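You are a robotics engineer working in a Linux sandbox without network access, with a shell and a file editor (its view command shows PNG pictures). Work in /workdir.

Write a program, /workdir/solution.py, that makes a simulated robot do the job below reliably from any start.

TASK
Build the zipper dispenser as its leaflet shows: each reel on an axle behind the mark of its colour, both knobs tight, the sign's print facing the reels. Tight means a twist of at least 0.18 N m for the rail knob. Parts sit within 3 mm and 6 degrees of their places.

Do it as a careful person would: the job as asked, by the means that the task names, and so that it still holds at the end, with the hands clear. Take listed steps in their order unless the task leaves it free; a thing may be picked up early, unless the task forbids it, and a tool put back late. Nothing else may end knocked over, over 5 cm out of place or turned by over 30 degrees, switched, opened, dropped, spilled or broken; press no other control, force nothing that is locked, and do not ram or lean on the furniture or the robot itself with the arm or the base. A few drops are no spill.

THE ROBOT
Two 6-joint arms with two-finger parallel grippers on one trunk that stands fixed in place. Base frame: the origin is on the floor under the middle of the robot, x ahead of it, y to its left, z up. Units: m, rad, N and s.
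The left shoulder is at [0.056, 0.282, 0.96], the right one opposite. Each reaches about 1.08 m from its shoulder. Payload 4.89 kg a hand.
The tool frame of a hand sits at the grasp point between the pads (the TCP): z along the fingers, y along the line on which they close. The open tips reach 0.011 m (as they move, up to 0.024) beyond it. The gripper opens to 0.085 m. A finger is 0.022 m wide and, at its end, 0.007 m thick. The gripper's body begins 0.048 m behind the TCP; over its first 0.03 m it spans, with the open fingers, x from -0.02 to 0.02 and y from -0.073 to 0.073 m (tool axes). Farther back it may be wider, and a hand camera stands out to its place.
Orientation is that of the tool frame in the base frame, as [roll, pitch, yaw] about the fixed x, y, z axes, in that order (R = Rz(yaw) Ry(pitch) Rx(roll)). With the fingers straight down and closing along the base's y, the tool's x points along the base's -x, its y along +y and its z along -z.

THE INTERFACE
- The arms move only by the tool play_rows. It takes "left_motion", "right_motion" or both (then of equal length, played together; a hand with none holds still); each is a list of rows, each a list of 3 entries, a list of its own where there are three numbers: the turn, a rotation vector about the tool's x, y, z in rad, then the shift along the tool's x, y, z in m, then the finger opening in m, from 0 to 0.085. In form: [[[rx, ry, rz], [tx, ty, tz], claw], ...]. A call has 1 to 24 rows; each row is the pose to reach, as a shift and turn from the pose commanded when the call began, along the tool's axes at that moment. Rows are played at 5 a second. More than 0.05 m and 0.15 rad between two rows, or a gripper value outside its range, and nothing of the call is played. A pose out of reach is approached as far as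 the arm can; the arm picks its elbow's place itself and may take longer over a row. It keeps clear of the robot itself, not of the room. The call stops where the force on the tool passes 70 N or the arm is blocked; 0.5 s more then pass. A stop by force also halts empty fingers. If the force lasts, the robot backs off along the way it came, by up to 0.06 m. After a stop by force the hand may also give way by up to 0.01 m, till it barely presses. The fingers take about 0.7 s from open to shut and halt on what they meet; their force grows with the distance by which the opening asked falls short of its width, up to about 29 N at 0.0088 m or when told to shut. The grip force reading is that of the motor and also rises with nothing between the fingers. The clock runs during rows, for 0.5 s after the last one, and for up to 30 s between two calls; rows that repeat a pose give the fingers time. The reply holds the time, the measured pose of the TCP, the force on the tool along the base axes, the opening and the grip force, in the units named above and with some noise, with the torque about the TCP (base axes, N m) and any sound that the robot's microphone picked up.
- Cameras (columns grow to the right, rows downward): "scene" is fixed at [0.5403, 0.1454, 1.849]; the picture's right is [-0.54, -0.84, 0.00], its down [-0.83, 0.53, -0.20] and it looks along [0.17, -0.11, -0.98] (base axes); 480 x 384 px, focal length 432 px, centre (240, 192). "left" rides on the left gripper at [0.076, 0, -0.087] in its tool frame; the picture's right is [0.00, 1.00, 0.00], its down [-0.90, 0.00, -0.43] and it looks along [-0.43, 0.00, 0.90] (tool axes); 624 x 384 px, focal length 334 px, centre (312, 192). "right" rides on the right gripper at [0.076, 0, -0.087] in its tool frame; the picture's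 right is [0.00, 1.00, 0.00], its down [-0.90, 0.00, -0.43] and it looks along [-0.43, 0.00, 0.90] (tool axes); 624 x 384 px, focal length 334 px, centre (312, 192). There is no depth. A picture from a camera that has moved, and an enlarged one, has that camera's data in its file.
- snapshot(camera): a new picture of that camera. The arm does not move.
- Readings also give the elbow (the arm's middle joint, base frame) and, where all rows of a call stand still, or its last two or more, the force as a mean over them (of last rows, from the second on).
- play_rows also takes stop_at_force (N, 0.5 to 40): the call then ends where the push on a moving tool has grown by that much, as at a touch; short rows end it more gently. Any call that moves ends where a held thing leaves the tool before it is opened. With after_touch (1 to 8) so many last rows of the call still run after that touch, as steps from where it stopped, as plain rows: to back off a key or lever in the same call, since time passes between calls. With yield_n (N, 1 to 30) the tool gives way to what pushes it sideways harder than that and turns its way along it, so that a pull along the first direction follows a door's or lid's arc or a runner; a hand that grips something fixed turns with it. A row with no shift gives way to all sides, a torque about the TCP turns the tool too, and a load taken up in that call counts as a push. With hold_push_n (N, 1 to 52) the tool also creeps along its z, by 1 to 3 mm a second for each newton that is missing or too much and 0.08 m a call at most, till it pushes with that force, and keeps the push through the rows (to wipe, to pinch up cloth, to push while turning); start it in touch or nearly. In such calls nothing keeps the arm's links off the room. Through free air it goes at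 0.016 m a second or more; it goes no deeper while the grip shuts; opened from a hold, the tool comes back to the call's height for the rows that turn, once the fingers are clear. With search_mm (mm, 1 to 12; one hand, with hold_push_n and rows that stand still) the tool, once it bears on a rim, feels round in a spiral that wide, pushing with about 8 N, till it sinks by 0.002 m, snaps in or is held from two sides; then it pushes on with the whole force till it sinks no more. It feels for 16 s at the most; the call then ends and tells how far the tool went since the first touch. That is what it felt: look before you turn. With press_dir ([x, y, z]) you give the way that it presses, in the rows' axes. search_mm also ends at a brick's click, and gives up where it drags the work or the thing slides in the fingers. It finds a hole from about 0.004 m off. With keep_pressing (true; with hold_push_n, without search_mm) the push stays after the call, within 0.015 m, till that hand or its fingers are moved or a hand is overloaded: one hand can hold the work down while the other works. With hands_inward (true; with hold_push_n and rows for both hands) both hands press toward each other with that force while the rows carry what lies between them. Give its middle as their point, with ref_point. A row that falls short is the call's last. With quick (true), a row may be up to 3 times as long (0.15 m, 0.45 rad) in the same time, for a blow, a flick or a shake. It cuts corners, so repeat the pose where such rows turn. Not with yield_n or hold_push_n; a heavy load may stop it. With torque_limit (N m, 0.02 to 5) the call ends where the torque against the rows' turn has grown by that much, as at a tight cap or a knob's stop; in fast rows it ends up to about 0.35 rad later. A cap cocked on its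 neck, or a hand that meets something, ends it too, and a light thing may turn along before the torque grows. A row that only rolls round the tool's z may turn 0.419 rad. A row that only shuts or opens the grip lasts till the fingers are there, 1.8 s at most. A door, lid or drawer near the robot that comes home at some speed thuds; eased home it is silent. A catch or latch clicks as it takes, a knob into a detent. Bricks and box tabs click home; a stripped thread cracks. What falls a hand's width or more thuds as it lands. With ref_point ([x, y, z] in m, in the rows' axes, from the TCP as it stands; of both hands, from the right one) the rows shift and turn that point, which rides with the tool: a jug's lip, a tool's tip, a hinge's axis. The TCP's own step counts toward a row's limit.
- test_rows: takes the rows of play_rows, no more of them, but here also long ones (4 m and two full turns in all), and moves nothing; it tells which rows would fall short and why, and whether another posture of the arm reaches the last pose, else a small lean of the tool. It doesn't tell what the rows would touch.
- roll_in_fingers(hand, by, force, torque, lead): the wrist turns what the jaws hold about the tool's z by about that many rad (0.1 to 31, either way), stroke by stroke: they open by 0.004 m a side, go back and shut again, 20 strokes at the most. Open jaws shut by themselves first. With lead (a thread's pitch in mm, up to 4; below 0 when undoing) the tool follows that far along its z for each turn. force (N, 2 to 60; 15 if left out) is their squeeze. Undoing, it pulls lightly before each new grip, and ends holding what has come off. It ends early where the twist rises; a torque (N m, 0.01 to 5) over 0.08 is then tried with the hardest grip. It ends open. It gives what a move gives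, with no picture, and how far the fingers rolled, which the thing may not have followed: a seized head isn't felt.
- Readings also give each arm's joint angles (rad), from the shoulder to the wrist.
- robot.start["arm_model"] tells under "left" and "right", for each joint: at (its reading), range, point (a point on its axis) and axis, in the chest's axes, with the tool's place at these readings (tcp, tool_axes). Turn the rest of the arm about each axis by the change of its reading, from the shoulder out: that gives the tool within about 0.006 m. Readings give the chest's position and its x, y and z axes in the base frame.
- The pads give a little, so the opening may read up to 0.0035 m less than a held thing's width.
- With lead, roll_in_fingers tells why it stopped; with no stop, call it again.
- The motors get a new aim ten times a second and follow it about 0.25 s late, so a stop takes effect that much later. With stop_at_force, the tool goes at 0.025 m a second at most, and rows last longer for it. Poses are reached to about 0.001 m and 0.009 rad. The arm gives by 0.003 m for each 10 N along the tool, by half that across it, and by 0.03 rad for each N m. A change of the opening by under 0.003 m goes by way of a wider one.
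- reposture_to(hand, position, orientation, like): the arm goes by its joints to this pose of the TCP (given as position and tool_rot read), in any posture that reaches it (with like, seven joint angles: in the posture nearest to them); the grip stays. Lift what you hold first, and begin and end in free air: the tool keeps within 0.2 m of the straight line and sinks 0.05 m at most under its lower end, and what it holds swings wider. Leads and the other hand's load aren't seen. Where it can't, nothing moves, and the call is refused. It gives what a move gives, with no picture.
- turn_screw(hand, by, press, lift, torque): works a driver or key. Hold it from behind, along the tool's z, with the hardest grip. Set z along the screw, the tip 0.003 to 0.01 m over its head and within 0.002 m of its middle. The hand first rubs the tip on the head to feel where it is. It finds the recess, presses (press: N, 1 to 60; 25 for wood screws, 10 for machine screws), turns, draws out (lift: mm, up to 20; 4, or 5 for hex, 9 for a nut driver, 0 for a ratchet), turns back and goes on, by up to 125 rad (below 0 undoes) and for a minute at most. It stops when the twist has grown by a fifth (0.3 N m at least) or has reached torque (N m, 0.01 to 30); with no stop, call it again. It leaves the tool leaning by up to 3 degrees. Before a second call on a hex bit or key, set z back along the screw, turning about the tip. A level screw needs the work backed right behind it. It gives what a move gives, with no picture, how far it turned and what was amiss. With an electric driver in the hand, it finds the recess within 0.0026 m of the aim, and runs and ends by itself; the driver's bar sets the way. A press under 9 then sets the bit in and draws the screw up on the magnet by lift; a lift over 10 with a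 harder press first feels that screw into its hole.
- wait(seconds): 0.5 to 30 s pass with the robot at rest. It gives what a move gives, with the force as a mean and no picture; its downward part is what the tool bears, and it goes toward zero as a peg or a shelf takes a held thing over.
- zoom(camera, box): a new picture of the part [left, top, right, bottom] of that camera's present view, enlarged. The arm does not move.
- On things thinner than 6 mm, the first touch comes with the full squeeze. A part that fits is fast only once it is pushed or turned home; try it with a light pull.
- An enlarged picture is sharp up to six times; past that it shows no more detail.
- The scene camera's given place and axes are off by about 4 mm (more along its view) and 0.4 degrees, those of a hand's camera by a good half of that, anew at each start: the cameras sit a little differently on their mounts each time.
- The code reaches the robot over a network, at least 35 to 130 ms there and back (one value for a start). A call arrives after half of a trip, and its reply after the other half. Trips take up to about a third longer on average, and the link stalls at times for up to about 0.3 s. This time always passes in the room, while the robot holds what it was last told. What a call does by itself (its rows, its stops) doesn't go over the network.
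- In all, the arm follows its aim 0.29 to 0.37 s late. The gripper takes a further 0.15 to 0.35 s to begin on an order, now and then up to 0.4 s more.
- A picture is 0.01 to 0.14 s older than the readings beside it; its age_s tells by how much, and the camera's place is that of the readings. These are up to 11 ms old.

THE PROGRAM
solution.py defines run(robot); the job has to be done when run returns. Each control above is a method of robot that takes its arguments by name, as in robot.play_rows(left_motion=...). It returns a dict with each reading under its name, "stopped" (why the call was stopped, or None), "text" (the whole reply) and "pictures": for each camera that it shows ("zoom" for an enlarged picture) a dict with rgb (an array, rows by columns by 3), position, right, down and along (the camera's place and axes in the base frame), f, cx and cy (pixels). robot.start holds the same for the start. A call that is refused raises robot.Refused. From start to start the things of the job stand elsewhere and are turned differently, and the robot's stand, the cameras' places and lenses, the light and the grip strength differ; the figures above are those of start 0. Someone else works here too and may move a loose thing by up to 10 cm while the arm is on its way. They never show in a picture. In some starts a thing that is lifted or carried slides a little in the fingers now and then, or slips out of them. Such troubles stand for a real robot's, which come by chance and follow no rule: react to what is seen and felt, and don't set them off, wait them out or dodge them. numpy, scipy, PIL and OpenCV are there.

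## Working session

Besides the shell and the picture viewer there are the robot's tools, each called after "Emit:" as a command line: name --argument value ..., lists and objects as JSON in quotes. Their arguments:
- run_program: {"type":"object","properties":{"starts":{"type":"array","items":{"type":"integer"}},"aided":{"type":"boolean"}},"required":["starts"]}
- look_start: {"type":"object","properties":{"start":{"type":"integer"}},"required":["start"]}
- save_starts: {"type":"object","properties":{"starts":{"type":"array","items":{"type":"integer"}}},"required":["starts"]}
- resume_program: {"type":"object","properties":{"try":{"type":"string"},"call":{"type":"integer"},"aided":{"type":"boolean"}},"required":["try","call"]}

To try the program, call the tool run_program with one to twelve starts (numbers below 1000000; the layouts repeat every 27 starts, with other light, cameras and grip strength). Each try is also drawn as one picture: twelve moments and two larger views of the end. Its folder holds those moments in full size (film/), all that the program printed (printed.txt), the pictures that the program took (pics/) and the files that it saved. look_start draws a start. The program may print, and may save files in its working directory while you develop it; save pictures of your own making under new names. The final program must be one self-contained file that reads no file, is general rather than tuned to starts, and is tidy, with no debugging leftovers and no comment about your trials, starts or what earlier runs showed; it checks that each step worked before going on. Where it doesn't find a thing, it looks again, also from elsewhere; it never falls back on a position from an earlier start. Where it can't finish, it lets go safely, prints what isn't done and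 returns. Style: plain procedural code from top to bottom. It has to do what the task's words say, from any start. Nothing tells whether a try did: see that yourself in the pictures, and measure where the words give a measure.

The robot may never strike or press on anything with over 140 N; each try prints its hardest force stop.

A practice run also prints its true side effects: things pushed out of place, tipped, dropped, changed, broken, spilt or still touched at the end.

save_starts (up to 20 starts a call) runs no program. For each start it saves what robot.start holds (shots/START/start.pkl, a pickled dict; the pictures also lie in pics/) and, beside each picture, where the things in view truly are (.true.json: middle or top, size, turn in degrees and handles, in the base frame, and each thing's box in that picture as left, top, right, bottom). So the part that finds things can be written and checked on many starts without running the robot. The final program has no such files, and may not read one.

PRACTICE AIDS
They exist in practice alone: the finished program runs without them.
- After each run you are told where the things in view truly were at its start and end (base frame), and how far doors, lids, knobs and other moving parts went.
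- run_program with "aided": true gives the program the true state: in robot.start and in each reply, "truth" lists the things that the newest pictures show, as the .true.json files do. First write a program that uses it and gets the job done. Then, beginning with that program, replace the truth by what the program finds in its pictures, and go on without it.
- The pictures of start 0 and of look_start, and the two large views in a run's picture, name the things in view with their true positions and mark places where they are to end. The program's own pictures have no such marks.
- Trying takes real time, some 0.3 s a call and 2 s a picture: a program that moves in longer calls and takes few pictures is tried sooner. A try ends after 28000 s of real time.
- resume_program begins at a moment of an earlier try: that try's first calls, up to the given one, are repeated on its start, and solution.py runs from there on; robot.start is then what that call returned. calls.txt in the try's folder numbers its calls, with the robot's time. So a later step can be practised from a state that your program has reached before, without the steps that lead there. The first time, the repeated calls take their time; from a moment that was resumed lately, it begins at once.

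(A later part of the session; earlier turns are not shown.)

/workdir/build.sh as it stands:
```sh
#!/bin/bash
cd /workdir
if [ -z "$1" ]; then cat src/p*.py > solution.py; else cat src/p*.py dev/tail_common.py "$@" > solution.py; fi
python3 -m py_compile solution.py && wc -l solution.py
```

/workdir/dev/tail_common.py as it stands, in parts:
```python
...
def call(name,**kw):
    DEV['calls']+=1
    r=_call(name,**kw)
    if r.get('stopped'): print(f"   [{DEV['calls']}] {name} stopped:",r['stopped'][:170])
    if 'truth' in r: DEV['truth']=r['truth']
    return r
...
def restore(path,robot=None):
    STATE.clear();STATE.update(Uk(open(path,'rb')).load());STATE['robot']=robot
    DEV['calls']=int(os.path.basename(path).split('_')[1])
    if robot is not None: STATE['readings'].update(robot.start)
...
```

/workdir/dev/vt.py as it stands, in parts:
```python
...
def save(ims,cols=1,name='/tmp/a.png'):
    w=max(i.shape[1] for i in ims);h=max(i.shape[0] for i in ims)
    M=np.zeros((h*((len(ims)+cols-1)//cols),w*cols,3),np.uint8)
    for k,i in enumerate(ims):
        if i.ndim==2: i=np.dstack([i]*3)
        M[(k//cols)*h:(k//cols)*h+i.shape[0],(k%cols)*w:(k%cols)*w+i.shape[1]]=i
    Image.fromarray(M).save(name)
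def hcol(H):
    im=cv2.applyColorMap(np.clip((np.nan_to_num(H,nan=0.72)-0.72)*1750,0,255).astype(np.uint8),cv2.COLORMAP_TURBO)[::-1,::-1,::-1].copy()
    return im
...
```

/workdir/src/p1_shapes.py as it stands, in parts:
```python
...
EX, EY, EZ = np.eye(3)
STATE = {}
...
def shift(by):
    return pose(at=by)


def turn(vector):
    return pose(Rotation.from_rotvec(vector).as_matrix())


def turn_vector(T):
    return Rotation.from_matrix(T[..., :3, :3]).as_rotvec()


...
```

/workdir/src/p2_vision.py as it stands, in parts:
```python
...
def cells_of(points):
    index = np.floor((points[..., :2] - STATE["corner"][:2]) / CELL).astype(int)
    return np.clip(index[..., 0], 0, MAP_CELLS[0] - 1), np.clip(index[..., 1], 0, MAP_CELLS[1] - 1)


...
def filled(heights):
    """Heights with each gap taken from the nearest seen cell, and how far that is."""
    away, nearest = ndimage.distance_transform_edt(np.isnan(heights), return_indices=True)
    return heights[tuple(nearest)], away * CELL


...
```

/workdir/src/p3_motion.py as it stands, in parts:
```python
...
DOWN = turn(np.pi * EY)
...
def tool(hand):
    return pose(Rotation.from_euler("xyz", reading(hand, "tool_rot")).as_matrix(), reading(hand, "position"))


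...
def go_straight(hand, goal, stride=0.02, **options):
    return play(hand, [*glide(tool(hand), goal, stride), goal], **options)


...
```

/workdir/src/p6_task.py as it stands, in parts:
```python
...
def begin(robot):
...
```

Emit:
run_program --starts '[0]' --aided true

```text
start 0: the program ran to its end; ended at 67 s after 42 calls; force stops 0; side effects: none; picture: runs/010_start0/film.png
truly, at the start (base frame, m): slotted upright middle [0.724, -0.367, 0.781], turned 57.0 degrees; slotted upright middle [0.813, -0.349, 0.781], turned 94.0 degrees; slotted upright middle [0.938, -0.091, 0.781], turned -18.0 degrees; slotted upright middle [0.608, 0.055, 0.781], turned 8.0 degrees; slotted upright middle [0.647, -0.321, 0.79], turned 159.0 degrees; reel axle middle [0.653, 0.408, 0.767], turned 180.0 degrees; black zipper tape reel middle [0.744, 0.298, 0.791], turned 180.0 degrees; reel axle middle [0.653, 0.318, 0.767], turned 180.0 degrees; pink zipper tape reel middle [0.863, 0.418, 0.791], turned 180.0 degrees; reel axle middle [0.647, -0.142, 0.767], turned 180.0 degrees; teal zipper tape reel middle [0.745, 0.418, 0.791], turned 180.0 degrees; reel axle middle [0.647, -0.232, 0.767], turned 180.0 degrees; yellow zipper tape reel middle [0.862, 0.298, 0.791], turned 180.0 degrees; guide rail middle [0.657, 0.073, 0.756], turned -90.0 degrees; header sign middle [0.894, -0.197, 0.828], turned -90.0 degrees; rail knob middle [0.654, 0.253, 0.759], turned -90.0 degrees
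truly, at the end (base frame, m): slotted upright middle [0.724, -0.367, 0.781], turned 57.0 degrees; slotted upright middle [0.813, -0.349, 0.781], turned 94.0 degrees; slotted upright middle [0.938, -0.091, 0.781], turned -18.0 degrees; slotted upright middle [0.608, 0.055, 0.781], turned 8.0 degrees; slotted upright middle [0.647, -0.321, 0.79], turned 159.0 degrees; reel axle middle [0.653, 0.408, 0.767], turned 180.0 degrees; black zipper tape reel middle [0.744, 0.298, 0.791], turned 180.0 degrees; reel axle middle [0.653, 0.318, 0.767], turned 180.0 degrees; pink zipper tape reel middle [0.863, 0.418, 0.791], turned 180.0 degrees; reel axle middle [0.647, -0.142, 0.767], turned 180.0 degrees; teal zipper tape reel middle [0.745, 0.418, 0.791], turned 180.0 degrees; reel axle middle [0.647, -0.232, 0.767], turned 180.0 degrees; yellow zipper tape reel middle [0.862, 0.298, 0.791], turned 180.0 degrees; guide rail middle [0.657, 0.073, 0.756], turned -90.0 degrees; header sign middle [0.894, -0.197, 0.828], turned -90.0 degrees; rail knob middle [0.654, 0.253, 0.759], turned -90.0 degrees

 corr [0.2 0.2 0. ] [7.  2.  6.6] dq [-2.  -0.4  0.7  0.5 -7.2 -8.6]
 corr [-0.1 -0.6 -0.1] [-6.3 -2.7 -5.4] dq [ 1.4 -1.9  4.   2.8  6.9  6.8]
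 wait [-0.3 -0.7 -0.1] [-6.3 -2.7 -5.4] dq [ 1.3 -3.2  6.6  4.   6.9  6.7]
 corr8 [-0.4 -0.4 -0.2] [6.2 1.3 3.6] dq [-2.2 -6.1 12.3  6.7 -6.3 -5.8]
 corr8 [ 0.2  0.4 -0.4] [-2.   4.9 -5.4] dq [  0.5  10.7 -20.6 -15.2   0.4   5.9]
 corr8 [-0.5 -0.6  0.7] [ 1.2 -5.5  3.6] dq [ -0.4 -12.2  22.8  16.2   0.4  -4. ]
 corr8 [ 0.5  0.5 -0.4] [-1.7  1.2 -3.4] dq [  0.8   6.6 -12.   -7.    1.3   4.2]
 down [0.6 0.2 0.7] [-1.7  1.2 -3.4] dq [  0.4   7.8 -17.1 -10.9   1.3   3.8]
 down [0.6 0.5 0.4] [-1.7  1.2 -3.4] dq [  0.8   7.7 -16.   -9.9   1.3   4.2]
 down [-0.1  0.7 -0.1] [-1.7  1.2 -3.4] dq [ 1.2  3.7 -7.1 -5.   1.3  4.7]
 down [ 0.5  0.3 -0.6] [-1.7  1.2 -3.4] dq [ 0.6  4.9 -8.  -4.7  1.3  4. ]
 down [0.9 1.1 0.3] [-1.7  1.2 -3.4] dq [  1.3   9.5 -18.9 -11.    1.3   4.8]
arrive [ 0.1 -0.4 -0.8] [ 0.2 -0.3  4.3] dq [-0.4  0.5  1.   0.7  0.6 -4.8]
 hold [ 0.1 -0.3 -0.3] [-1.3 -1.6  6.3] dq [ 0.4  0.4 -0.2  0.4  2.4 -5.7]
 hold [ 0.1 -0.3 -0.3] [-1.3 -1.6  6.3] dq [ 0.4  0.4 -0.2  0.4  2.4 -5.7]
 wait [ 0.1 -0.3 -0.3] [-1.3 -1.6  6.3] dq [ 0.4  0.4 -0.2  0.4  2.4 -5.7]
 corr [-0.8  0.3 -0.3] [-0.6 -2.4 -3.1] dq [ 0.5 -4.1  7.5  6.7  0.1  3.8]
 corr [ 1.6 -0.3 -0.2] [-1.9 -0.8 -2.4] dq [-0.   3.4 -4.7  0.1  1.5  2.8]
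 corr [-0.6  0.2  0.8] [4.5 5.6 4.9] dq [ -1.    2.6  -6.5 -10.9  -3.6  -6.8]
 corr [-0.4 -1.3 -0.2] [-1.3 -1.5 -2.7] dq [-1.6 -3.3  5.6  4.1  1.2  1.4]
 corr [-0.2  0.5 -0.1] [-1.3 -1.5 -2.7] dq [ 1.  -1.6  2.9  3.8  0.7  4.1]
 corr [-0.3  0.5 -0.1] [-1.3 -1.5 -2.7] dq [ 1.  -1.9  3.3  3.9  0.7  4.1]
 corr [ 0.8 -0.1  0.7] [-1.  -0.3  6.5] dq [ 0.5  3.4 -7.4 -5.1  2.1 -5.9]
 wait [0.9 0.  0.7] [-1.  -0.3  6.5] dq [ 0.7  3.7 -7.9 -5.2  2.1 -5.7]
 corr8 [-0.1  0.5 -0.2] [ 4.5  5.5 -3.1] dq [-1.1  2.5 -3.2 -5.8 -5.1  1.2]
 corr8 [-0.4 -0.3 -1.2] [-0.4 -1.1 -2.8] dq [-0.4 -2.6  7.2  6.2  0.1  2.5]
 corr8 [ 0.3 -0.9 -0.1] [-1.9 -0.8  6.6] dq [-0.3  1.2 -2.2 -1.8  3.1 -6.6]
 corr8 [ 0.1  0.4 -0.2] [-0.4 -1.1 -2.8] dq [ 0.6 -0.7  1.8  3.  -0.1  3.5]
 down [-0.7  0.8  0.6] [-0.4 -1.1 -2.8] dq [ 1.2 -2.5  2.6  2.1 -0.2  4.1]
 down [-0.7  0.8  1.3] [-0.4 -1.1 -2.8] dq [ 1.2 -2.5  0.8  0.3 -0.2  4.1]
 down [-0.8  0.8  1.2] [-0.4 -1.1 -2.8] dq [ 1.2 -2.8  1.4  0.7 -0.2  4.1]
 down [-0.7  0.7  1.3] [-0.4 -1.1 -2.8] dq [ 1.1 -2.6  0.9  0.3 -0.2  4. ]
 down [0.1 0.1 0.9] [-0.4 -1.1 -2.8] dq [ 0.1 -0.9 -0.7  0.2 -0.   3. ]
```

```bash
cd /workdir; cat > dev/tail_s.py <<'EOF'
def run(robot):
    begin(robot);h='right'
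    def raw(T,n=1):
        rows=[[turn_vector(T).tolist(),T[:3,3].tolist(),0.085]]*n
        return call('play_rows',right_motion=rows)
    def err(tag):
        print(tag,*STATE['readings']['right_position'],'|',*STATE['readings']['right_tool_rot'],'|',*STATE['readings']['right_joint angles'])
    G=shift((0.7,-0.2,1.1))@turn(-0.9*EZ)@turn(0.3*EY)@DOWN
    go_straight(h,G,0.04);raw(np.eye(4),3);err('arrive')
    R=tool(h)[:3,:3]
    for i in range(12): raw(shift(R.T@(0.0003*EZ)),2);err('z')
    for i in range(12): raw(shift(R.T@(0.0003*EX)),2);err('x')
    for i in range(12): raw(turn(R.T@(0.002*EZ)),2);err('rz')
    for i in range(12): raw(turn(R.T@(0.002*EX)),2);err('rx')
EOF
./build.sh dev/tail_log.py dev/tail_s.py
```

```text
1675 solution.py
```

Emit:
run_program --starts '[0]' --aided true

```text
start 0: the program ran to its end; ended at 56 s after 50 calls; force stops 0; side effects: none; picture: runs/011_start0/film.png
truly, at the start (base frame, m): slotted upright middle [0.724, -0.367, 0.781], turned 57.0 degrees; slotted upright middle [0.813, -0.349, 0.781], turned 94.0 degrees; slotted upright middle [0.938, -0.091, 0.781], turned -18.0 degrees; slotted upright middle [0.608, 0.055, 0.781], turned 8.0 degrees; slotted upright middle [0.647, -0.321, 0.79], turned 159.0 degrees; reel axle middle [0.653, 0.408, 0.767], turned 180.0 degrees; black zipper tape reel middle [0.744, 0.298, 0.791], turned 180.0 degrees; reel axle middle [0.653, 0.318, 0.767], turned 180.0 degrees; pink zipper tape reel middle [0.863, 0.418, 0.791], turned 180.0 degrees; reel axle middle [0.647, -0.142, 0.767], turned 180.0 degrees; teal zipper tape reel middle [0.745, 0.418, 0.791], turned 180.0 degrees; reel axle middle [0.647, -0.232, 0.767], turned 180.0 degrees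; yellow zipper tape reel middle [0.862, 0.298, 0.791], turned 180.0 degrees; guide rail middle [0.657, 0.073, 0.756], turned -90.0 degrees; header sign middle [0.894, -0.197, 0.828], turned -90.0 degrees; rail knob middle [0.654, 0.253, 0.759], turned -90.0 degrees
truly, at the end (base frame, m): slotted upright middle [0.724, -0.367, 0.781], turned 57.0 degrees; slotted upright middle [0.813, -0.349, 0.781], turned 94.0 degrees; slotted upright middle [0.938, -0.091, 0.781], turned -18.0 degrees; slotted upright middle [0.608, 0.055, 0.781], turned 8.0 degrees; slotted upright middle [0.647, -0.321, 0.79], turned 159.0 degrees; reel axle middle [0.653, 0.408, 0.767], turned 180.0 degrees; black zipper tape reel middle [0.744, 0.298, 0.791], turned 180.0 degrees; reel axle middle [0.653, 0.318, 0.767], turned 180.0 degrees; pink zipper tape reel middle [0.863, 0.418, 0.791], turned 180.0 degrees; reel axle middle [0.647, -0.142, 0.767], turned 180.0 degrees; teal zipper tape reel middle [0.745, 0.418, 0.791], turned 180.0 degrees; reel axle middle [0.647, -0.232, 0.767], turned 180.0 degrees; yellow zipper tape reel middle [0.862, 0.298, 0.791], turned 180.0 degrees; guide rail middle [0.657, 0.073, 0.756], turned -90.0 degrees; header sign middle [0.894, -0.197, 0.828], turned -90.0 degrees; rail knob middle [0.654, 0.253, 0.759], turned -90.0 degrees
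4 1.1047 | -3.14 -0.302 2.241 | 0.044 0.503 0.0 1.012 1.333 1.328 0.922
x 0.7026 -0.1994 1.1047 | -3.14 -0.302 2.241 | 0.044 0.503 0.0 1.012 1.333 1.328 0.922
x 0.7036 -0.1999 1.1047 | -3.14 -0.302 2.241 | 0.044 0.504 0.0 1.011 1.332 1.328 0.922
x 0.7036 -0.1998 1.1047 | -3.14 -0.302 2.241 | 0.044 0.504 0.0 1.011 1.332 1.328 0.922
x 0.7032 -0.2008 1.1047 | -3.14 -0.302 2.241 | 0.042 0.503 0.0 1.012 1.332 1.328 0.92
rz 0.7032 -0.2008 1.1046 | -3.14 -0.302 2.241 | 0.042 0.503 0.0 1.012 1.332 1.328 0.92
rz 0.7032 -0.2008 1.1046 | -3.14 -0.302 2.241 | 0.042 0.503 0.0 1.012 1.332 1.328 0.92
rz 0.7036 -0.2001 1.1048 | -3.14 -0.302 2.25 | 0.044 0.506 0.0 1.005 1.328 1.33 0.913
rz 0.7036 -0.2001 1.1048 | -3.14 -0.302 2.25 | 0.044 0.506 0.0 1.005 1.328 1.33 0.913
rz 0.7037 -0.2 1.1038 | -3.14 -0.302 2.25 | 0.044 0.506 0.0 1.009 1.33 1.33 0.913
rz 0.7036 -0.2 1.1038 | -3.14 -0.302 2.25 | 0.044 0.506 0.0 1.009 1.33 1.33 0.913
rz 0.7036 -0.2 1.1038 | -3.14 -0.302 2.25 | 0.044 0.506 0.0 1.009 1.33 1.33 0.913
rz 0.7028 -0.1995 1.1037 | -3.14 -0.302 2.259 | 0.045 0.506 0.0 1.009 1.328 1.332 0.906
rz 0.7027 -0.1995 1.105 | -3.14 -0.302 2.259 | 0.045 0.506 0.0 1.005 1.325 1.332 0.906
rz 0.7036 -0.1999 1.1048 | -3.14 -0.302 2.259 | 0.044 0.508 0.0 1.002 1.325 1.332 0.904
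rz 0.7039 -0.2003 1.1039 | -3.14 -0.302 2.259 | 0.044 0.508 0.0 1.005 1.326 1.332 0.904
rz 0.7038 -0.2003 1.1039 | -3.14 -0.302 2.267 | 0.045 0.51 0.0 1.002 1.323 1.333 0.895
rx 0.7039 -0.2003 1.1039 | -3.14 -0.302 2.267 | 0.045 0.51 0.0 1.002 1.323 1.333 0.895
rx 0.7039 -0.2003 1.1039 | -3.14 -0.302 2.267 | 0.045 0.51 0.0 1.002 1.323 1.333 0.895
rx 0.7039 -0.2004 1.1039 | 3.134 -0.306 2.271 | 0.042 0.506 0.0 1.011 1.332 1.326 0.892
rx 0.7038 -0.2004 1.1039 | 3.134 -0.306 2.271 | 0.042 0.506 0.0 1.011 1.332 1.326 0.892
rx 0.7038 -0.2004 1.1039 | 3.134 -0.306 2.271 | 0.042 0.506 0.0 1.011 1.332 1.326 0.892
rx 0.7038 -0.2004 1.1039 | 3.134 -0.306 2.271 | 0.042 0.506 0.0 1.011 1.332 1.326 0.892
rx 0.7038 -0.2004 1.1039 | 3.134 -0.306 2.271 | 0.042 0.506 0.0 1.011 1.332 1.326 0.892
rx 0.7042 -0.1994 1.105 | 3.129 -0.316 2.272 | 0.038 0.508 0.0 1.005 1.325 1.314 0.887
rx 0.7043 -0.1995 1.105 | 3.129 -0.316 2.272 | 0.038 0.508 0.0 1.005 1.325 1.316 0.887
rx 0.7037 -0.2003 1.1039 | 3.129 -0.316 2.272 | 0.038 0.506 0.0 1.012 1.328 1.316 0.885
rx 0.7037 -0.2002 1.1039 | 3.129 -0.316 2.272 | 0.038 0.506 0.0 1.012 1.328 1.316 0.885
rx 0.7028 -0.1997 1.1039 | 3.129 -0.316 2.272 | 0.038 0.504 0.0 1.014 1.33 1.316 0.887
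```

```bash
cd /workdir; cat runs/011_start0/printed.txt
```

```text
arrive 0.6992 -0.2009 1.1 | -3.14 -0.302 2.241 | 0.042 0.492 0.0 1.042 1.349 1.328 0.92
z 0.6991 -0.1996 1.1002 | -3.14 -0.302 2.241 | 0.044 0.492 0.0 1.042 1.351 1.328 0.922
z 0.6998 -0.2001 1.1008 | -3.14 -0.302 2.241 | 0.044 0.494 0.0 1.035 1.347 1.328 0.922
z 0.6998 -0.2001 1.1008 | -3.14 -0.302 2.241 | 0.044 0.494 0.0 1.035 1.347 1.328 0.922
z 0.6998 -0.2001 1.1008 | -3.14 -0.302 2.241 | 0.044 0.494 0.0 1.035 1.347 1.328 0.922
z 0.6998 -0.2001 1.1018 | -3.14 -0.302 2.241 | 0.044 0.494 0.0 1.033 1.344 1.328 0.922
z 0.7003 -0.1991 1.1017 | -3.138 -0.302 2.241 | 0.044 0.497 0.0 1.03 1.344 1.328 0.922
z 0.7003 -0.1991 1.1018 | -3.14 -0.302 2.241 | 0.044 0.496 0.0 1.03 1.344 1.328 0.922
z 0.6999 -0.2002 1.1029 | -3.14 -0.302 2.241 | 0.044 0.494 0.0 1.03 1.342 1.328 0.922
z 0.6999 -0.2002 1.1028 | -3.14 -0.302 2.241 | 0.044 0.494 0.0 1.03 1.342 1.328 0.922
z 0.6999 -0.2002 1.1028 | -3.14 -0.302 2.241 | 0.044 0.494 0.0 1.03 1.342 1.328 0.922
z 0.6999 -0.1999 1.104 | -3.14 -0.302 2.241 | 0.044 0.494 0.0 1.028 1.339 1.328 0.922
z 0.6999 -0.1999 1.104 | -3.14 -0.302 2.241 | 0.044 0.494 0.0 1.028 1.339 1.328 0.922
x 0.6998 -0.2 1.1048 | -3.14 -0.302 2.241 | 0.044 0.496 0.0 1.025 1.337 1.328 0.922
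x 0.7013 -0.2001 1.1046 | -3.138 -0.302 2.241 | 0.044 0.499 0.0 1.018 1.333 1.328 0.922
x 0.7004 -0.1992 1.1038 | -3.14 -0.302 2.241 | 0.044 0.497 0.0 1.025 1.339 1.328 0.922
x 0.7012 -0.1997 1.1037 | -3.14 -0.302 2.241 | 0.044 0.499 0.0 1.021 1.337 1.328 0.922
x 0.7014 -0.1999 1.1047 | -3.14 -0.302 2.241 | 0.044 0.499 0.0 1.019 1.335 1.328 0.922
x 0.702 -0.1991 1.1046 | -3.14 -0.302 2.241 | 0.045 0.501 0.0 1.016 1.333 1.328 0.922
x 0.7026 -0.1994 1.1047 | -3.14 -0.302 2.241 | 0.044 0.503 0.0 1.012 1.333 1.328 0.922
x 0.7026 -0.1994 1.1047 | -3.14 -0.302 2.241 | 0.044 0.503 0.0 1.012 1.333 1.328 0.922
x 0.7026 -0.1994 1.1047 | -3.14 -0.302 2.241 | 0.044 0.503 0.0 1.012 1.333 1.328 0.922
x 0.7036 -0.1999 1.1047 | -3.14 -0.302 2.241 | 0.044 0.504 0.0 1.011 1.332 1.328 0.922
x 0.7036 -0.1998 1.1047 | -3.14 -0.302 2.241 | 0.044 0.504 0.0 1.011 1.332 1.328 0.922
x 0.7032 -0.2008 1.1047 | -3.14 -0.302 2.241 | 0.042 0.503 0.0 1.012 1.332 1.328 0.92
rz 0.7032 -0.2008 1.1046 | -3.14 -0.302 2.241 | 0.042 0.503 0.0 1.012 1.332 1.328 0.92
rz 0.7032 -0.2008 1.1046 | -3.14 -0.302 2.241 | 0.042 0.503 0.0 1.012 1.332 1.328 0.92
rz 0.7036 -0.2001 1.1048 | -3.14 -0.302 2.25 | 0.044 0.506 0.0 1.005 1.328 1.33 0.913
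rz 0.7036 -0.2001 1.1048 | -3.14 -0.302 2.25 | 0.044 0.506 0.0 1.005 1.328 1.33 0.913
rz 0.7037 -0.2 1.1038 | -3.14 -0.302 2.25 | 0.044 0.506 0.0 1.009 1.33 1.33 0.913
rz 0.7036 -0.2 1.1038 | -3.14 -0.302 2.25 | 0.044 0.506 0.0 1.009 1.33 1.33 0.913
rz 0.7036 -0.2 1.1038 | -3.14 -0.302 2.25 | 0.044 0.506 0.0 1.009 1.33 1.33 0.913
rz 0.7028 -0.1995 1.1037 | -3.14 -0.302 2.259 | 0.045 0.506 0.0 1.009 1.328 1.332 0.906
rz 0.7027 -0.1995 1.105 | -3.14 -0.302 2.259 | 0.045 0.506 0.0 1.005 1.325 1.332 0.906
rz 0.7036 -0.1999 1.1048 | -3.14 -0.302 2.259 | 0.044 0.508 0.0 1.002 1.325 1.332 0.904
rz 0.7039 -0.2003 1.1039 | -3.14 -0.302 2.259 | 0.044 0.508 0.0 1.005 1.326 1.332 0.904
rz 0.7038 -0.2003 1.1039 | -3.14 -0.302 2.267 | 0.045 0.51 0.0 1.002 1.323 1.333 0.895
rx 0.7039 -0.2003 1.1039 | -3.14 -0.302 2.267 | 0.045 0.51 0.0 1.002 1.323 1.333 0.895
rx 0.7039 -0.2003 1.1039 | -3.14 -0.302 2.267 | 0.045 0.51 0.0 1.002 1.323 1.333 0.895
rx 0.7039 -0.2004 1.1039 | 3.134 -0.306 2.271 | 0.042 0.506 0.0 1.011 1.332 1.326 0.892
rx 0.7038 -0.2004 1.1039 | 3.134 -0.306 2.271 | 0.042 0.506 0.0 1.011 1.332 1.326 0.892
rx 0.7038 -0.2004 1.1039 | 3.134 -0.306 2.271 | 0.042 0.506 0.0 1.011 1.332 1.326 0.892
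rx 0.7038 -0.2004 1.1039 | 3.134 -0.306 2.271 | 0.042 0.506 0.0 1.011 1.332 1.326 0.892
rx 0.7038 -0.2004 1.1039 | 3.134 -0.306 2.271 | 0.042 0.506 0.0 1.011 1.332 1.326 0.892
rx 0.7042 -0.1994 1.105 | 3.129 -0.316 2.272 | 0.038 0.508 0.0 1.005 1.325 1.314 0.887
rx 0.7043 -0.1995 1.105 | 3.129 -0.316 2.272 | 0.038 0.508 0.0 1.005 1.325 1.316 0.887
rx 0.7037 -0.2003 1.1039 | 3.129 -0.316 2.272 | 0.038 0.506 0.0 1.012 1.328 1.316 0.885
rx 0.7037 -0.2002 1.1039 | 3.129 -0.316 2.272 | 0.038 0.506 0.0 1.012 1.328 1.316 0.885
rx 0.7028 -0.1997 1.1039 | 3.129 -0.316 2.272 | 0.038 0.504 0.0 1.014 1.33 1.316 0.887
```

```bash
cd /workdir/dev; cat >> vt.py <<'EOF'
exec(open('/workdir/dev/tail_common.py').read())
EOF
cat > t6.py <<'EOF'
exec(open('/workdir/dev/vt.py').read())
restore('/workdir/runs/007_start0/ck_127_survey.pkl')
M=STATE['map']
i,j=cells_of(np.array([0.66,-0.28,0]));w=np.s_[i-50:i+50,j-70:j+70]
ims=[hcol(x[w]) for x in (M['heights'],np.where(M['known'],M['heights'],np.nan),M['clutter'],filled(M['clutter'])[0])]
save([cv2.resize(i,None,fx=4,fy=4,interpolation=0) for i in ims],2)
EOF
python3 t6.py
```

```text
(no output)
```

View /tmp/a.png

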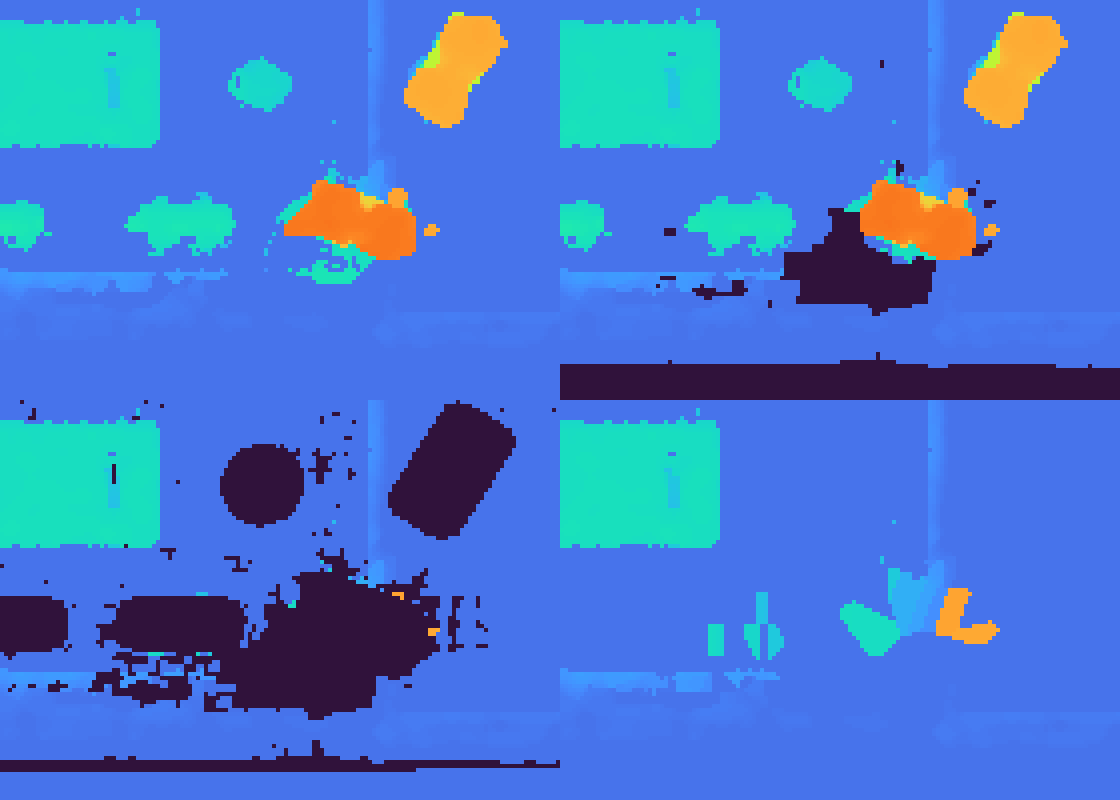

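```bash
cd /workdir; wc -l src/*.py dev/*.py; cat build.sh; cat src/p1_shapes.py
```

```text
   359 src/p1_shapes.py
   498 src/p2_vision.py
   282 src/p3_motion.py
   100 src/p4_survey.py
   298 src/p5_grasp.py
    38 src/p6_task.py
    55 dev/cal0.py
    19 dev/cal1.py
    34 dev/cal2.py
    22 dev/e1.py
    18 dev/e2.py
    22 dev/e3.py
    10 dev/ed.py
    95 dev/lib0.py
   114 dev/lib1.py
    32 dev/off.py
    28 dev/prep.py
    40 dev/st1.py
     5 dev/t1.py
    22 dev/t2.py
     8 dev/t3.py
    22 dev/t4.py
    19 dev/t5.py
     6 dev/t6.py
    10 dev/tail_a.py
    49 dev/tail_common.py
    37 dev/tail_log.py
     6 dev/tail_probe.py
    10 dev/tail_r.py
    14 dev/tail_s.py
    26 dev/vt.py
  2298 total
#!/bin/bash
cd /workdir
if [ -z "$1" ]; then cat src/p*.py > solution.py; else cat src/p*.py dev/tail_common.py "$@" > solution.py; fi
python3 -m py_compile solution.py && wc -l solution.py
"""Builds the zipper dispenser: uprights, rail, knobs, reels on axles, sign.

The hand cameras are calibrated on the dispenser's base and survey the bench
into a height map.  Parts are found in that map and located by fitting their
edges to close pictures.  Grasps and paths are planned against the map.
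Poses are 4 x 4 matrices in the robot's base frame; units are m, rad and N.
"""
import functools
import itertools

import cv2
import numpy as np
from scipy import ndimage
from scipy.spatial.transform import Rotation

MM = 0.001
HANDS = ("left", "right")
EX, EY, EZ = np.eye(3)
STATE = {}


# ---------------------------------------------------------------- geometry

def pose(rot=np.eye(3), at=(0, 0, 0)):
    out = np.eye(4)
    out[:3, :3], out[:3, 3] = rot, at
    return out


def shift(by):
    return pose(at=by)


def turn(vector):
    return pose(Rotation.from_rotvec(vector).as_matrix())


def turn_vector(T):
    return Rotation.from_matrix(T[..., :3, :3]).as_rotvec()


def inv(T):
    return np.linalg.inv(T)


def unit(v):
    v = np.asarray(v, float)
    return v / (np.linalg.norm(v, axis=-1, keepdims=True) + 1e-12)


def place(T, points):
    """Points (n x 3) as seen outside the frame or stack of frames T."""
    return np.asarray(points) @ np.swapaxes(T[..., :3, :3], -1, -2) + T[..., None, :3, 3]


def spot(T, point):
    return T[..., :3, :3] @ np.asarray(point, float) + T[..., :3, 3]


def frame(z, x, at=(0, 0, 0)):
    """The frame with this z axis whose x axis lies nearest to x."""
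    z = unit(z)
    y = unit(np.cross(z, np.asarray(x, float) + [1e-6, 2e-6, 3e-6]))
    return pose(np.c_[np.cross(y, z), y, z], at)


def nudged(T, step, about):
    """T shifted by step[:3] and turned by step[3:] about a point."""
    return shift(about + step[:3]) @ turn(step[3:]) @ shift(-about) @ T


def distance(A, B):
    return np.linalg.norm(A[..., :3, 3] - B[..., :3, 3], axis=-1)


def angle(A, B):
    trace = (A[..., :3, :3] * B[..., :3, :3]).sum((-1, -2))
    return np.arccos(np.clip((trace - 1) / 2, -1, 1))


# ------------------------------------------------------------------ solids
# A solid is (pose, half sizes, is it a cylinder round its z).

def box(x, y, z):
    """A box from three ranges in mm."""
    span = np.sort(np.array([x, y, z], float), axis=1) * MM
    return shift(span.mean(1)), (span[:, 1] - span[:, 0]) / 2, False


def cylinder(radius, z, x=0, y=0):
    middle = np.array([x, y, (z[0] + z[1]) / 2]) * MM
    return shift(middle), np.array([radius, radius, abs(z[1] - z[0]) / 2]) * MM, True


def link(a, b, half_width, radius):
    """A gripper link between two joints given as (y, z) in mm."""
    a, b = np.array([0, *a]) * MM, np.array([0, *b]) * MM
    half = [half_width * MM, radius * MM, np.linalg.norm(b - a) / 2 + 0.8 * radius * MM]
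    return frame(b - a, EX, (a + b) / 2), np.array(half), False


def moved(T, solids):
    return [(T @ at, half, is_round) for at, half, is_round in solids]


def first_hit(solids, starts, ends, grow=0.0):
    """How far along each line (0 to 1) it first meets a solid; inf if never."""
    if not len(solids) or not len(starts):
        return np.full(len(starts), np.inf)
    at, half, is_round = map(np.array, zip(*solids))
    ends = np.broadcast_to(ends, starts.shape)
    start, end = starts.mean(0), ends.mean(0)
    spread = np.sqrt(max(((starts - start) ** 2).sum(1).max(), ((ends - end) ** 2).sum(1).max()))
    aside = np.linalg.norm(np.cross(at[:, :3, 3] - start, unit(end - start)), axis=1)
    near = aside < np.linalg.norm(half + grow, axis=1) + spread
    axes, half = at[near, :3, :3].transpose(2, 0, 1), (half[near].T + grow)[..., None]
    p = axes @ starts.T - (axes * at[near, :3, 3]).sum(-1, keepdims=True)
    d = axes @ (ends - starts).T + 1e-12
    middle, span = -p / d, half / np.abs(d)
    a, b = d[0] ** 2 + d[1] ** 2, p[0] * d[0] + p[1] * d[1]
    root = b * b - a * (p[0] ** 2 + p[1] ** 2 - half[0] ** 2)
    wall = is_round[near]
    middle[:2, wall], span[:2, wall] = (-b / a)[wall], (np.sqrt(np.maximum(root, 0)) / a)[wall]
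    enter, leave = np.maximum((middle - span).max(0), 0), np.minimum((middle + span).min(0), 1)
    return np.where(enter < leave, enter, np.inf).min(0, initial=np.inf)


def gap_to(solids, points):
    """The distance of points from the nearest solid, below 0 inside."""
    gap = np.full(points.shape[:-1], np.inf)
    for at, half, is_round in solids:
        p = np.abs((points - at[:3, 3]) @ at[:3, :3])
        if is_round:
            p = np.stack([np.hypot(p[..., 0], p[..., 1]) - half[0], p[..., 2] - half[2]], -1)
        else:
            p = p - half
        gap = np.minimum(gap, np.linalg.norm(np.maximum(p, 0), axis=-1) + np.minimum(p.max(-1), 0))
    return gap


def skin(solids, spacing):
    """Points spread over the surfaces of solids."""
    found = []
    for at, half, is_round in solids:
        axes = [np.linspace(-1, 1, int(np.ceil(2 * h / spacing)) + 1) for h in half]
        p = np.stack(np.meshgrid(*axes), -1).reshape(-1, 3)
        p = p[np.abs(p).max(1) > 0.999]
        if is_round:
            p[:, :2] = unit(p[:, :2]) * np.abs(p[:, :2]).max(1, keepdims=True)
        found.append(place(at, p * half))
    return np.vstack(found)


# ------------------------------------------------------------------- parts
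# An edge sample is a row: point, direction, the two face normals, rounding.

def edge(a, b, normal1, normal2, rounding=0.0, spacing=3.0):
    """Samples along a straight edge (mm), mirrored in x and y."""
    a, b = np.array(a, float), np.array(b, float)
    count = max(1, round(np.linalg.norm(b - a) / spacing))
    rows = []
    for t in (np.arange(count) + 0.5) / count:
        point = a + t * (b - a) - rounding * (normal1 + normal2)
        for sx, sy in itertools.product((1, -1), repeat=2):
            flip = np.array([sx, sy, 1])
            rows.append(np.r_[point * flip * MM, unit(b - a) * flip,
                              normal1 * flip, normal2 * flip, rounding * MM])
    return np.array(rows)


def offset(edges, by):
    return edges + np.r_[np.array(by) * MM, np.zeros(10)]


def outline(half_x, half_y, spacing):
    """A rectangle drawn on a face that looks up."""
    return np.vstack([edge((half_x, 0, 0), (half_x, half_y - 1, 0), EZ, EZ, 0, spacing),
                      edge((0, half_y, 0), (half_x - 1, half_y, 0), EZ, EZ, 0, spacing)])


def circle(radius, z, facing, count, rounding=None):
    """A circle drawn on an end face or, with a rounding, that face's rim."""
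    rows = []
    for a in np.arange(count) * 2 * np.pi / count:
        out, face = np.array([np.cos(a), np.sin(a), 0]), facing * EZ
        side, r = (face, 0) if rounding is None else (out, rounding)
        point = radius * out + z * EZ - r * (side + face)
        rows.append(np.r_[point * MM, np.cross(EZ, out), side, face, r * MM])
    return np.array(rows)


def flanks(radius, z, count):
    """The two lines that bound a cylinder, wherever it is seen from."""
    return np.array([np.r_[0, 0, h * MM, side * EZ, np.zeros(6), radius * MM]
                     for h in np.linspace(*z, count) for side in (1, -1)])


def block(x, y, z, rounding, spacing):
    """The twelve edges of a box that is centred in x and y."""
    rows = [edge((x, y, z[0] + 1), (x, y, z[1] - 1), EX, EY, rounding, spacing)]
    for h, face in zip(z, (-EZ, EZ)):
        rows.append(edge((0, y, h), (x - 1, y, h), EY, face, rounding, spacing))
        rows.append(edge((x, 0, h), (x, y - 1, h), EX, face, rounding, spacing))
    return np.vstack(rows)


# Places on the base (mm): x toward the sign, y to the left, z = 0 on its top.
MORTISES = [(11, y, 0) for y in (112, 56, 0, -56, -112)]
MARKS = [(-42, y, 0) for y in (84, 28, -28, -84)]
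STUDS = [(-67, 128, 0), (-67, -128, 0)]
SIGN_SLOT = (67, 0, 0)
BASE_HEIGHT, STUD_HEIGHT, RAIL_HEIGHT, AXLE_HEIGHT = 22, 25, 14, 50

HALF_TURNS = [np.eye(4), turn(np.pi * EZ)]
END_FOR_END = [np.eye(4), turn(np.pi * EX)]
MODELS = {
    "base": {
        "solids": [box((-81, 81), (-145, 145), (-BASE_HEIGHT, 0))]
        + [cylinder(3, (0, STUD_HEIGHT), x, y) for x, y, _ in STUDS],
        "edges": np.vstack([outline(80.9, 144.9, 9), offset(outline(2.9, 80.5, 9), SIGN_SLOT)]
                           + [offset(outline(18.4, 7.4, 3.5), at) for at in MORTISES]
                           + [offset(outline(8.1, 15.1, 3.5), at) for at in MARKS]),
        "same": [np.eye(4)], "round": False},
    "upright": {
        "solids": [box((-25, 25), (-12, 12), (0, 44)), box((-18, 18), (-7, 7), (-16, 2)),
                   box((6.5, 25), (-12, 12), (42, 66)), box((-25, -6.5), (-12, 12), (42, 66)),
                   box((-8, 8), (-1.5, 1.5), (42, 66))],
        "edges": np.vstack([edge(*line, 0.8) for line in (
            ((25, 12, 1), (25, 12, 65), EX, EY), ((7.5, 12, 66), (24, 12, 66), EY, EZ),
            ((25, 0, 66), (25, 11, 66), EX, EZ), ((0, 12, 0), (24, 12, 0), EY, -EZ),
            ((25, 0, 0), (25, 11, 0), EX, -EZ), ((6.5, 12, 45), (6.5, 12, 65), -EX, EY),
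            ((0, 12, 44), (5.5, 12, 44), EY, EZ), ((6.5, 2.5, 66), (6.5, 11, 66), -EX, EZ),
            ((0, 1.5, 66), (5.5, 1.5, 66), EY, EZ), ((18, 7, -15), (18, 7, -1), EX, EY),
            ((0, 7, -16), (17, 7, -16), EY, -EZ), ((18, 0, -16), (18, 6, -16), EX, -EZ))]),
        "same": HALF_TURNS, "round": False},
    "rail": {
        "solids": [box((-8, 8), (-118, 118), (6, 14)), box((-8, 8), (116, 140), (0, 14)),
                   box((-8, 8), (-140, -116), (0, 14))],
        "edges": np.vstack([edge((8, 0, 14), (8, 115, 14), EX, EZ, 0.5, 8),
                            edge((8, 0, 6), (8, 115, 6), EX, -EZ, 0.5, 8)]
                           + [offset(part, (0, y, 0)) for y in (128, -128) for part in (
                               block(8, 12, (0, 14), 0.5, 3.5),
                               circle(4, 14, 1, 16), circle(4, 0, -1, 16))]),
        "same": HALF_TURNS, "round": False},
    "knob": {
        "solids": [cylinder(12.2, (0, 20))],
        "edges": np.vstack([circle(12.7, 20, 1, 40, 1.5), circle(12.7, 0, -1, 40, 1.5),
                            flanks(12.7, (3, 17), 7)]),
        "same": [np.eye(4)], "round": True},
    "axle": {
        "solids": [cylinder(5.6, (-24, 24))],
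        "edges": np.vstack([circle(6, 24.5, 1, 20, 2), circle(6, -24.5, -1, 20, 2),
                            flanks(6, (-21, 21), 20)]),
        "same": END_FOR_END, "round": True},
    "reel": {
        "solids": [cylinder(42, (-13, 13))],
        "edges": np.vstack([ring for side in (1, -1) for ring in (
            circle(42, 13 * side, side, 72, 0.3), circle(24, 13 * side, side, 48),
            circle(12, 13 * side, side, 24))]),
        "same": END_FOR_END, "round": True},
    "sign": {
        "solids": [box((-2.5, 2.5), (-80, 80), (0, 150))],
        "edges": block(2.5, 80, (0, 150), 0.2, 5),
        "same": [np.eye(4)], "round": False},
}


def solids_of(part):
    return moved(part["pose"], MODELS[part["kind"]]["solids"])


def middle_of(part):
    return spot(part["pose"], MODELS[part["kind"]]["solids"][0][0][:3, 3])


def on_base(at, up=0):
    """The pose of a place on the base that is given in mm."""
    return STATE["base"]["pose"] @ shift((np.array(at) + up * EZ) * MM)


# ------------------------------------------------------------ hand and arm

CAMERA = pose(np.c_[EY, [-0.9033, 0, -0.4291], [-0.4291, 0, 0.9033]], (0.076, 0, -0.087))
UPPER_ARM, FOREARM, SIDE_STEP, WRIST, HAND = 0.425, 0.392, 0.134, 0.1, 0.242
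SHOULDER = np.array([0.06, -0.42, 0.96])
JOINT_RANGE = np.array([[-1.5, 1.5], [-1.5, 1.8], [0.3, 2.7],
                        [-1.0, 4.6], [0.35, 2.8], [-2.97, 2.97]])
MIRROR = {"right": np.eye(4), "left": np.diag([1.0, -1, 1, 1])}
WIDEST = 0.085


def tip_reach(opening):
    """How far the finger tips reach beyond the TCP."""
    return np.sqrt(0.0571 ** 2 - (0.0376 - (WIDEST - opening) / 2) ** 2) - 0.032


def finger_solids(opening):
    w, t = opening / 2 / MM, tip_reach(opening) / MM
    corner = [np.interp(w, (0, 13, 25, 43), v) for v in ((55, 59, 63, 63), (-62, -68, -74, -85))]
    solids = []
    for s in (1, -1):
        inner, outer = (s * (w + 7.5), t - 44), (s * (w + 26), t - 50)
        middle = (s * (0.6 * (w + 7.5) + 5.2), 0.6 * (t - 44) - 31)
        solids += [box((-11, 11), (s * w, s * (w + 7)), (t - 38, t)),
                   box((-8, 8), (s * (w + 6), s * (w + 13)), (t - 40, t - 6)),
                   link(inner, outer, 14, 6.5), link(outer, (s * corner[0], corner[1]), 14, 6.5),
                   link(inner, middle, 14, 6), link(middle, (s * 13, -77), 19.5, 6)]
    return solids


def hand_solids(opening):
    housing = (CAMERA @ shift((0, 0, -0.013)), np.full(3, 0.014), False)
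    return finger_solids(opening) + [
        box((-15, 15), (-26, 26), (-70, -47)), box((-15, 15), (-43, 43), (-102, -64)),
        cylinder(39, (-200, -99)), box((-56, -30), (-17, 17), (-120, -80)),
        box((36, 72), (-8, 8), (-126, -100)), housing]


def arm_joints(hand, T):
    """Joint angles (elbow up) for tool poses, and whether the arm has them."""
    T = MIRROR[hand] @ T @ MIRROR[hand]
    x, z = T[..., :3, 0], T[..., :3, 2]
    p = T[..., :3, 3] - HAND * z - SHOULDER
    swing = np.arctan2(p[..., 1], p[..., 0]) - np.arcsin(
        np.clip(SIDE_STEP / np.hypot(p[..., 0], p[..., 1]), -1, 1))
    out = np.stack([np.cos(swing), np.sin(swing), 0 * swing], -1)
    across = np.cross(EZ, out)
    axis = unit(np.cross(z, across))
    wrist = p - WRIST * axis
    r, h = (wrist * out).sum(-1), wrist[..., 2]
    elbow = np.arccos(np.clip(
        (r * r + h * h - UPPER_ARM ** 2 - FOREARM ** 2) / (2 * UPPER_ARM * FOREARM), -1, 1))
    lean = np.arctan2(r, h) - np.arctan2(FOREARM * np.sin(elbow), UPPER_ARM + FOREARM * np.cos(elbow))
    q = np.stack([swing, lean, elbow,
                  lean + elbow + np.arctan2(axis[..., 2], (axis * out).sum(-1)),
                  np.arccos(np.clip((z * across).sum(-1), -1, 1)),
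                  np.arctan2((np.cross(x, axis) * z).sum(-1), -(axis * x).sum(-1))], -1)
    return q, np.all((q > JOINT_RANGE[:, 0]) & (q < JOINT_RANGE[:, 1]), -1)


def arm_shape(hand, q):
    """Tool poses for joint angles, and points along the arm's middle line."""
    swing, lean, elbow, bend, tilt, roll = (q[..., i, None] for i in range(6))
    out = np.cos(swing) * EX + np.sin(swing) * EY
    across = np.cross(EZ, out)
    at_elbow = SHOULDER + UPPER_ARM * (np.sin(lean) * out + np.cos(lean) * EZ)
    at_wrist = at_elbow + FOREARM * (np.sin(lean + elbow) * out + np.cos(lean + elbow) * EZ)
    axis = np.cos(bend - lean - elbow) * out + np.sin(bend - lean - elbow) * EZ
    z = np.sin(tilt) * np.cross(across, axis) + np.cos(tilt) * across
    x = -np.cos(roll) * axis - np.sin(roll) * np.cross(z, axis)
    knee = at_wrist + SIDE_STEP * across
    root = knee + WRIST * axis
    T = np.zeros(q.shape[:-1] + (4, 4))
    T[..., :3, :], T[..., 3, 3] = np.stack([x, np.cross(z, x), z, root + HAND * z], -1), 1
    points = [at_elbow + t * (at_wrist - at_elbow) for t in (0, 0.25, 0.5, 0.75, 1)]
    points += [at_elbow + SIDE_STEP * across, (at_wrist + knee) / 2, knee - 0.02 * axis,
               (knee + root) / 2, root - 0.02 * z, root + 0.04 * z]
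    return MIRROR[hand] @ T @ MIRROR[hand], np.stack(points, -2) @ MIRROR[hand][:3, :3]
```

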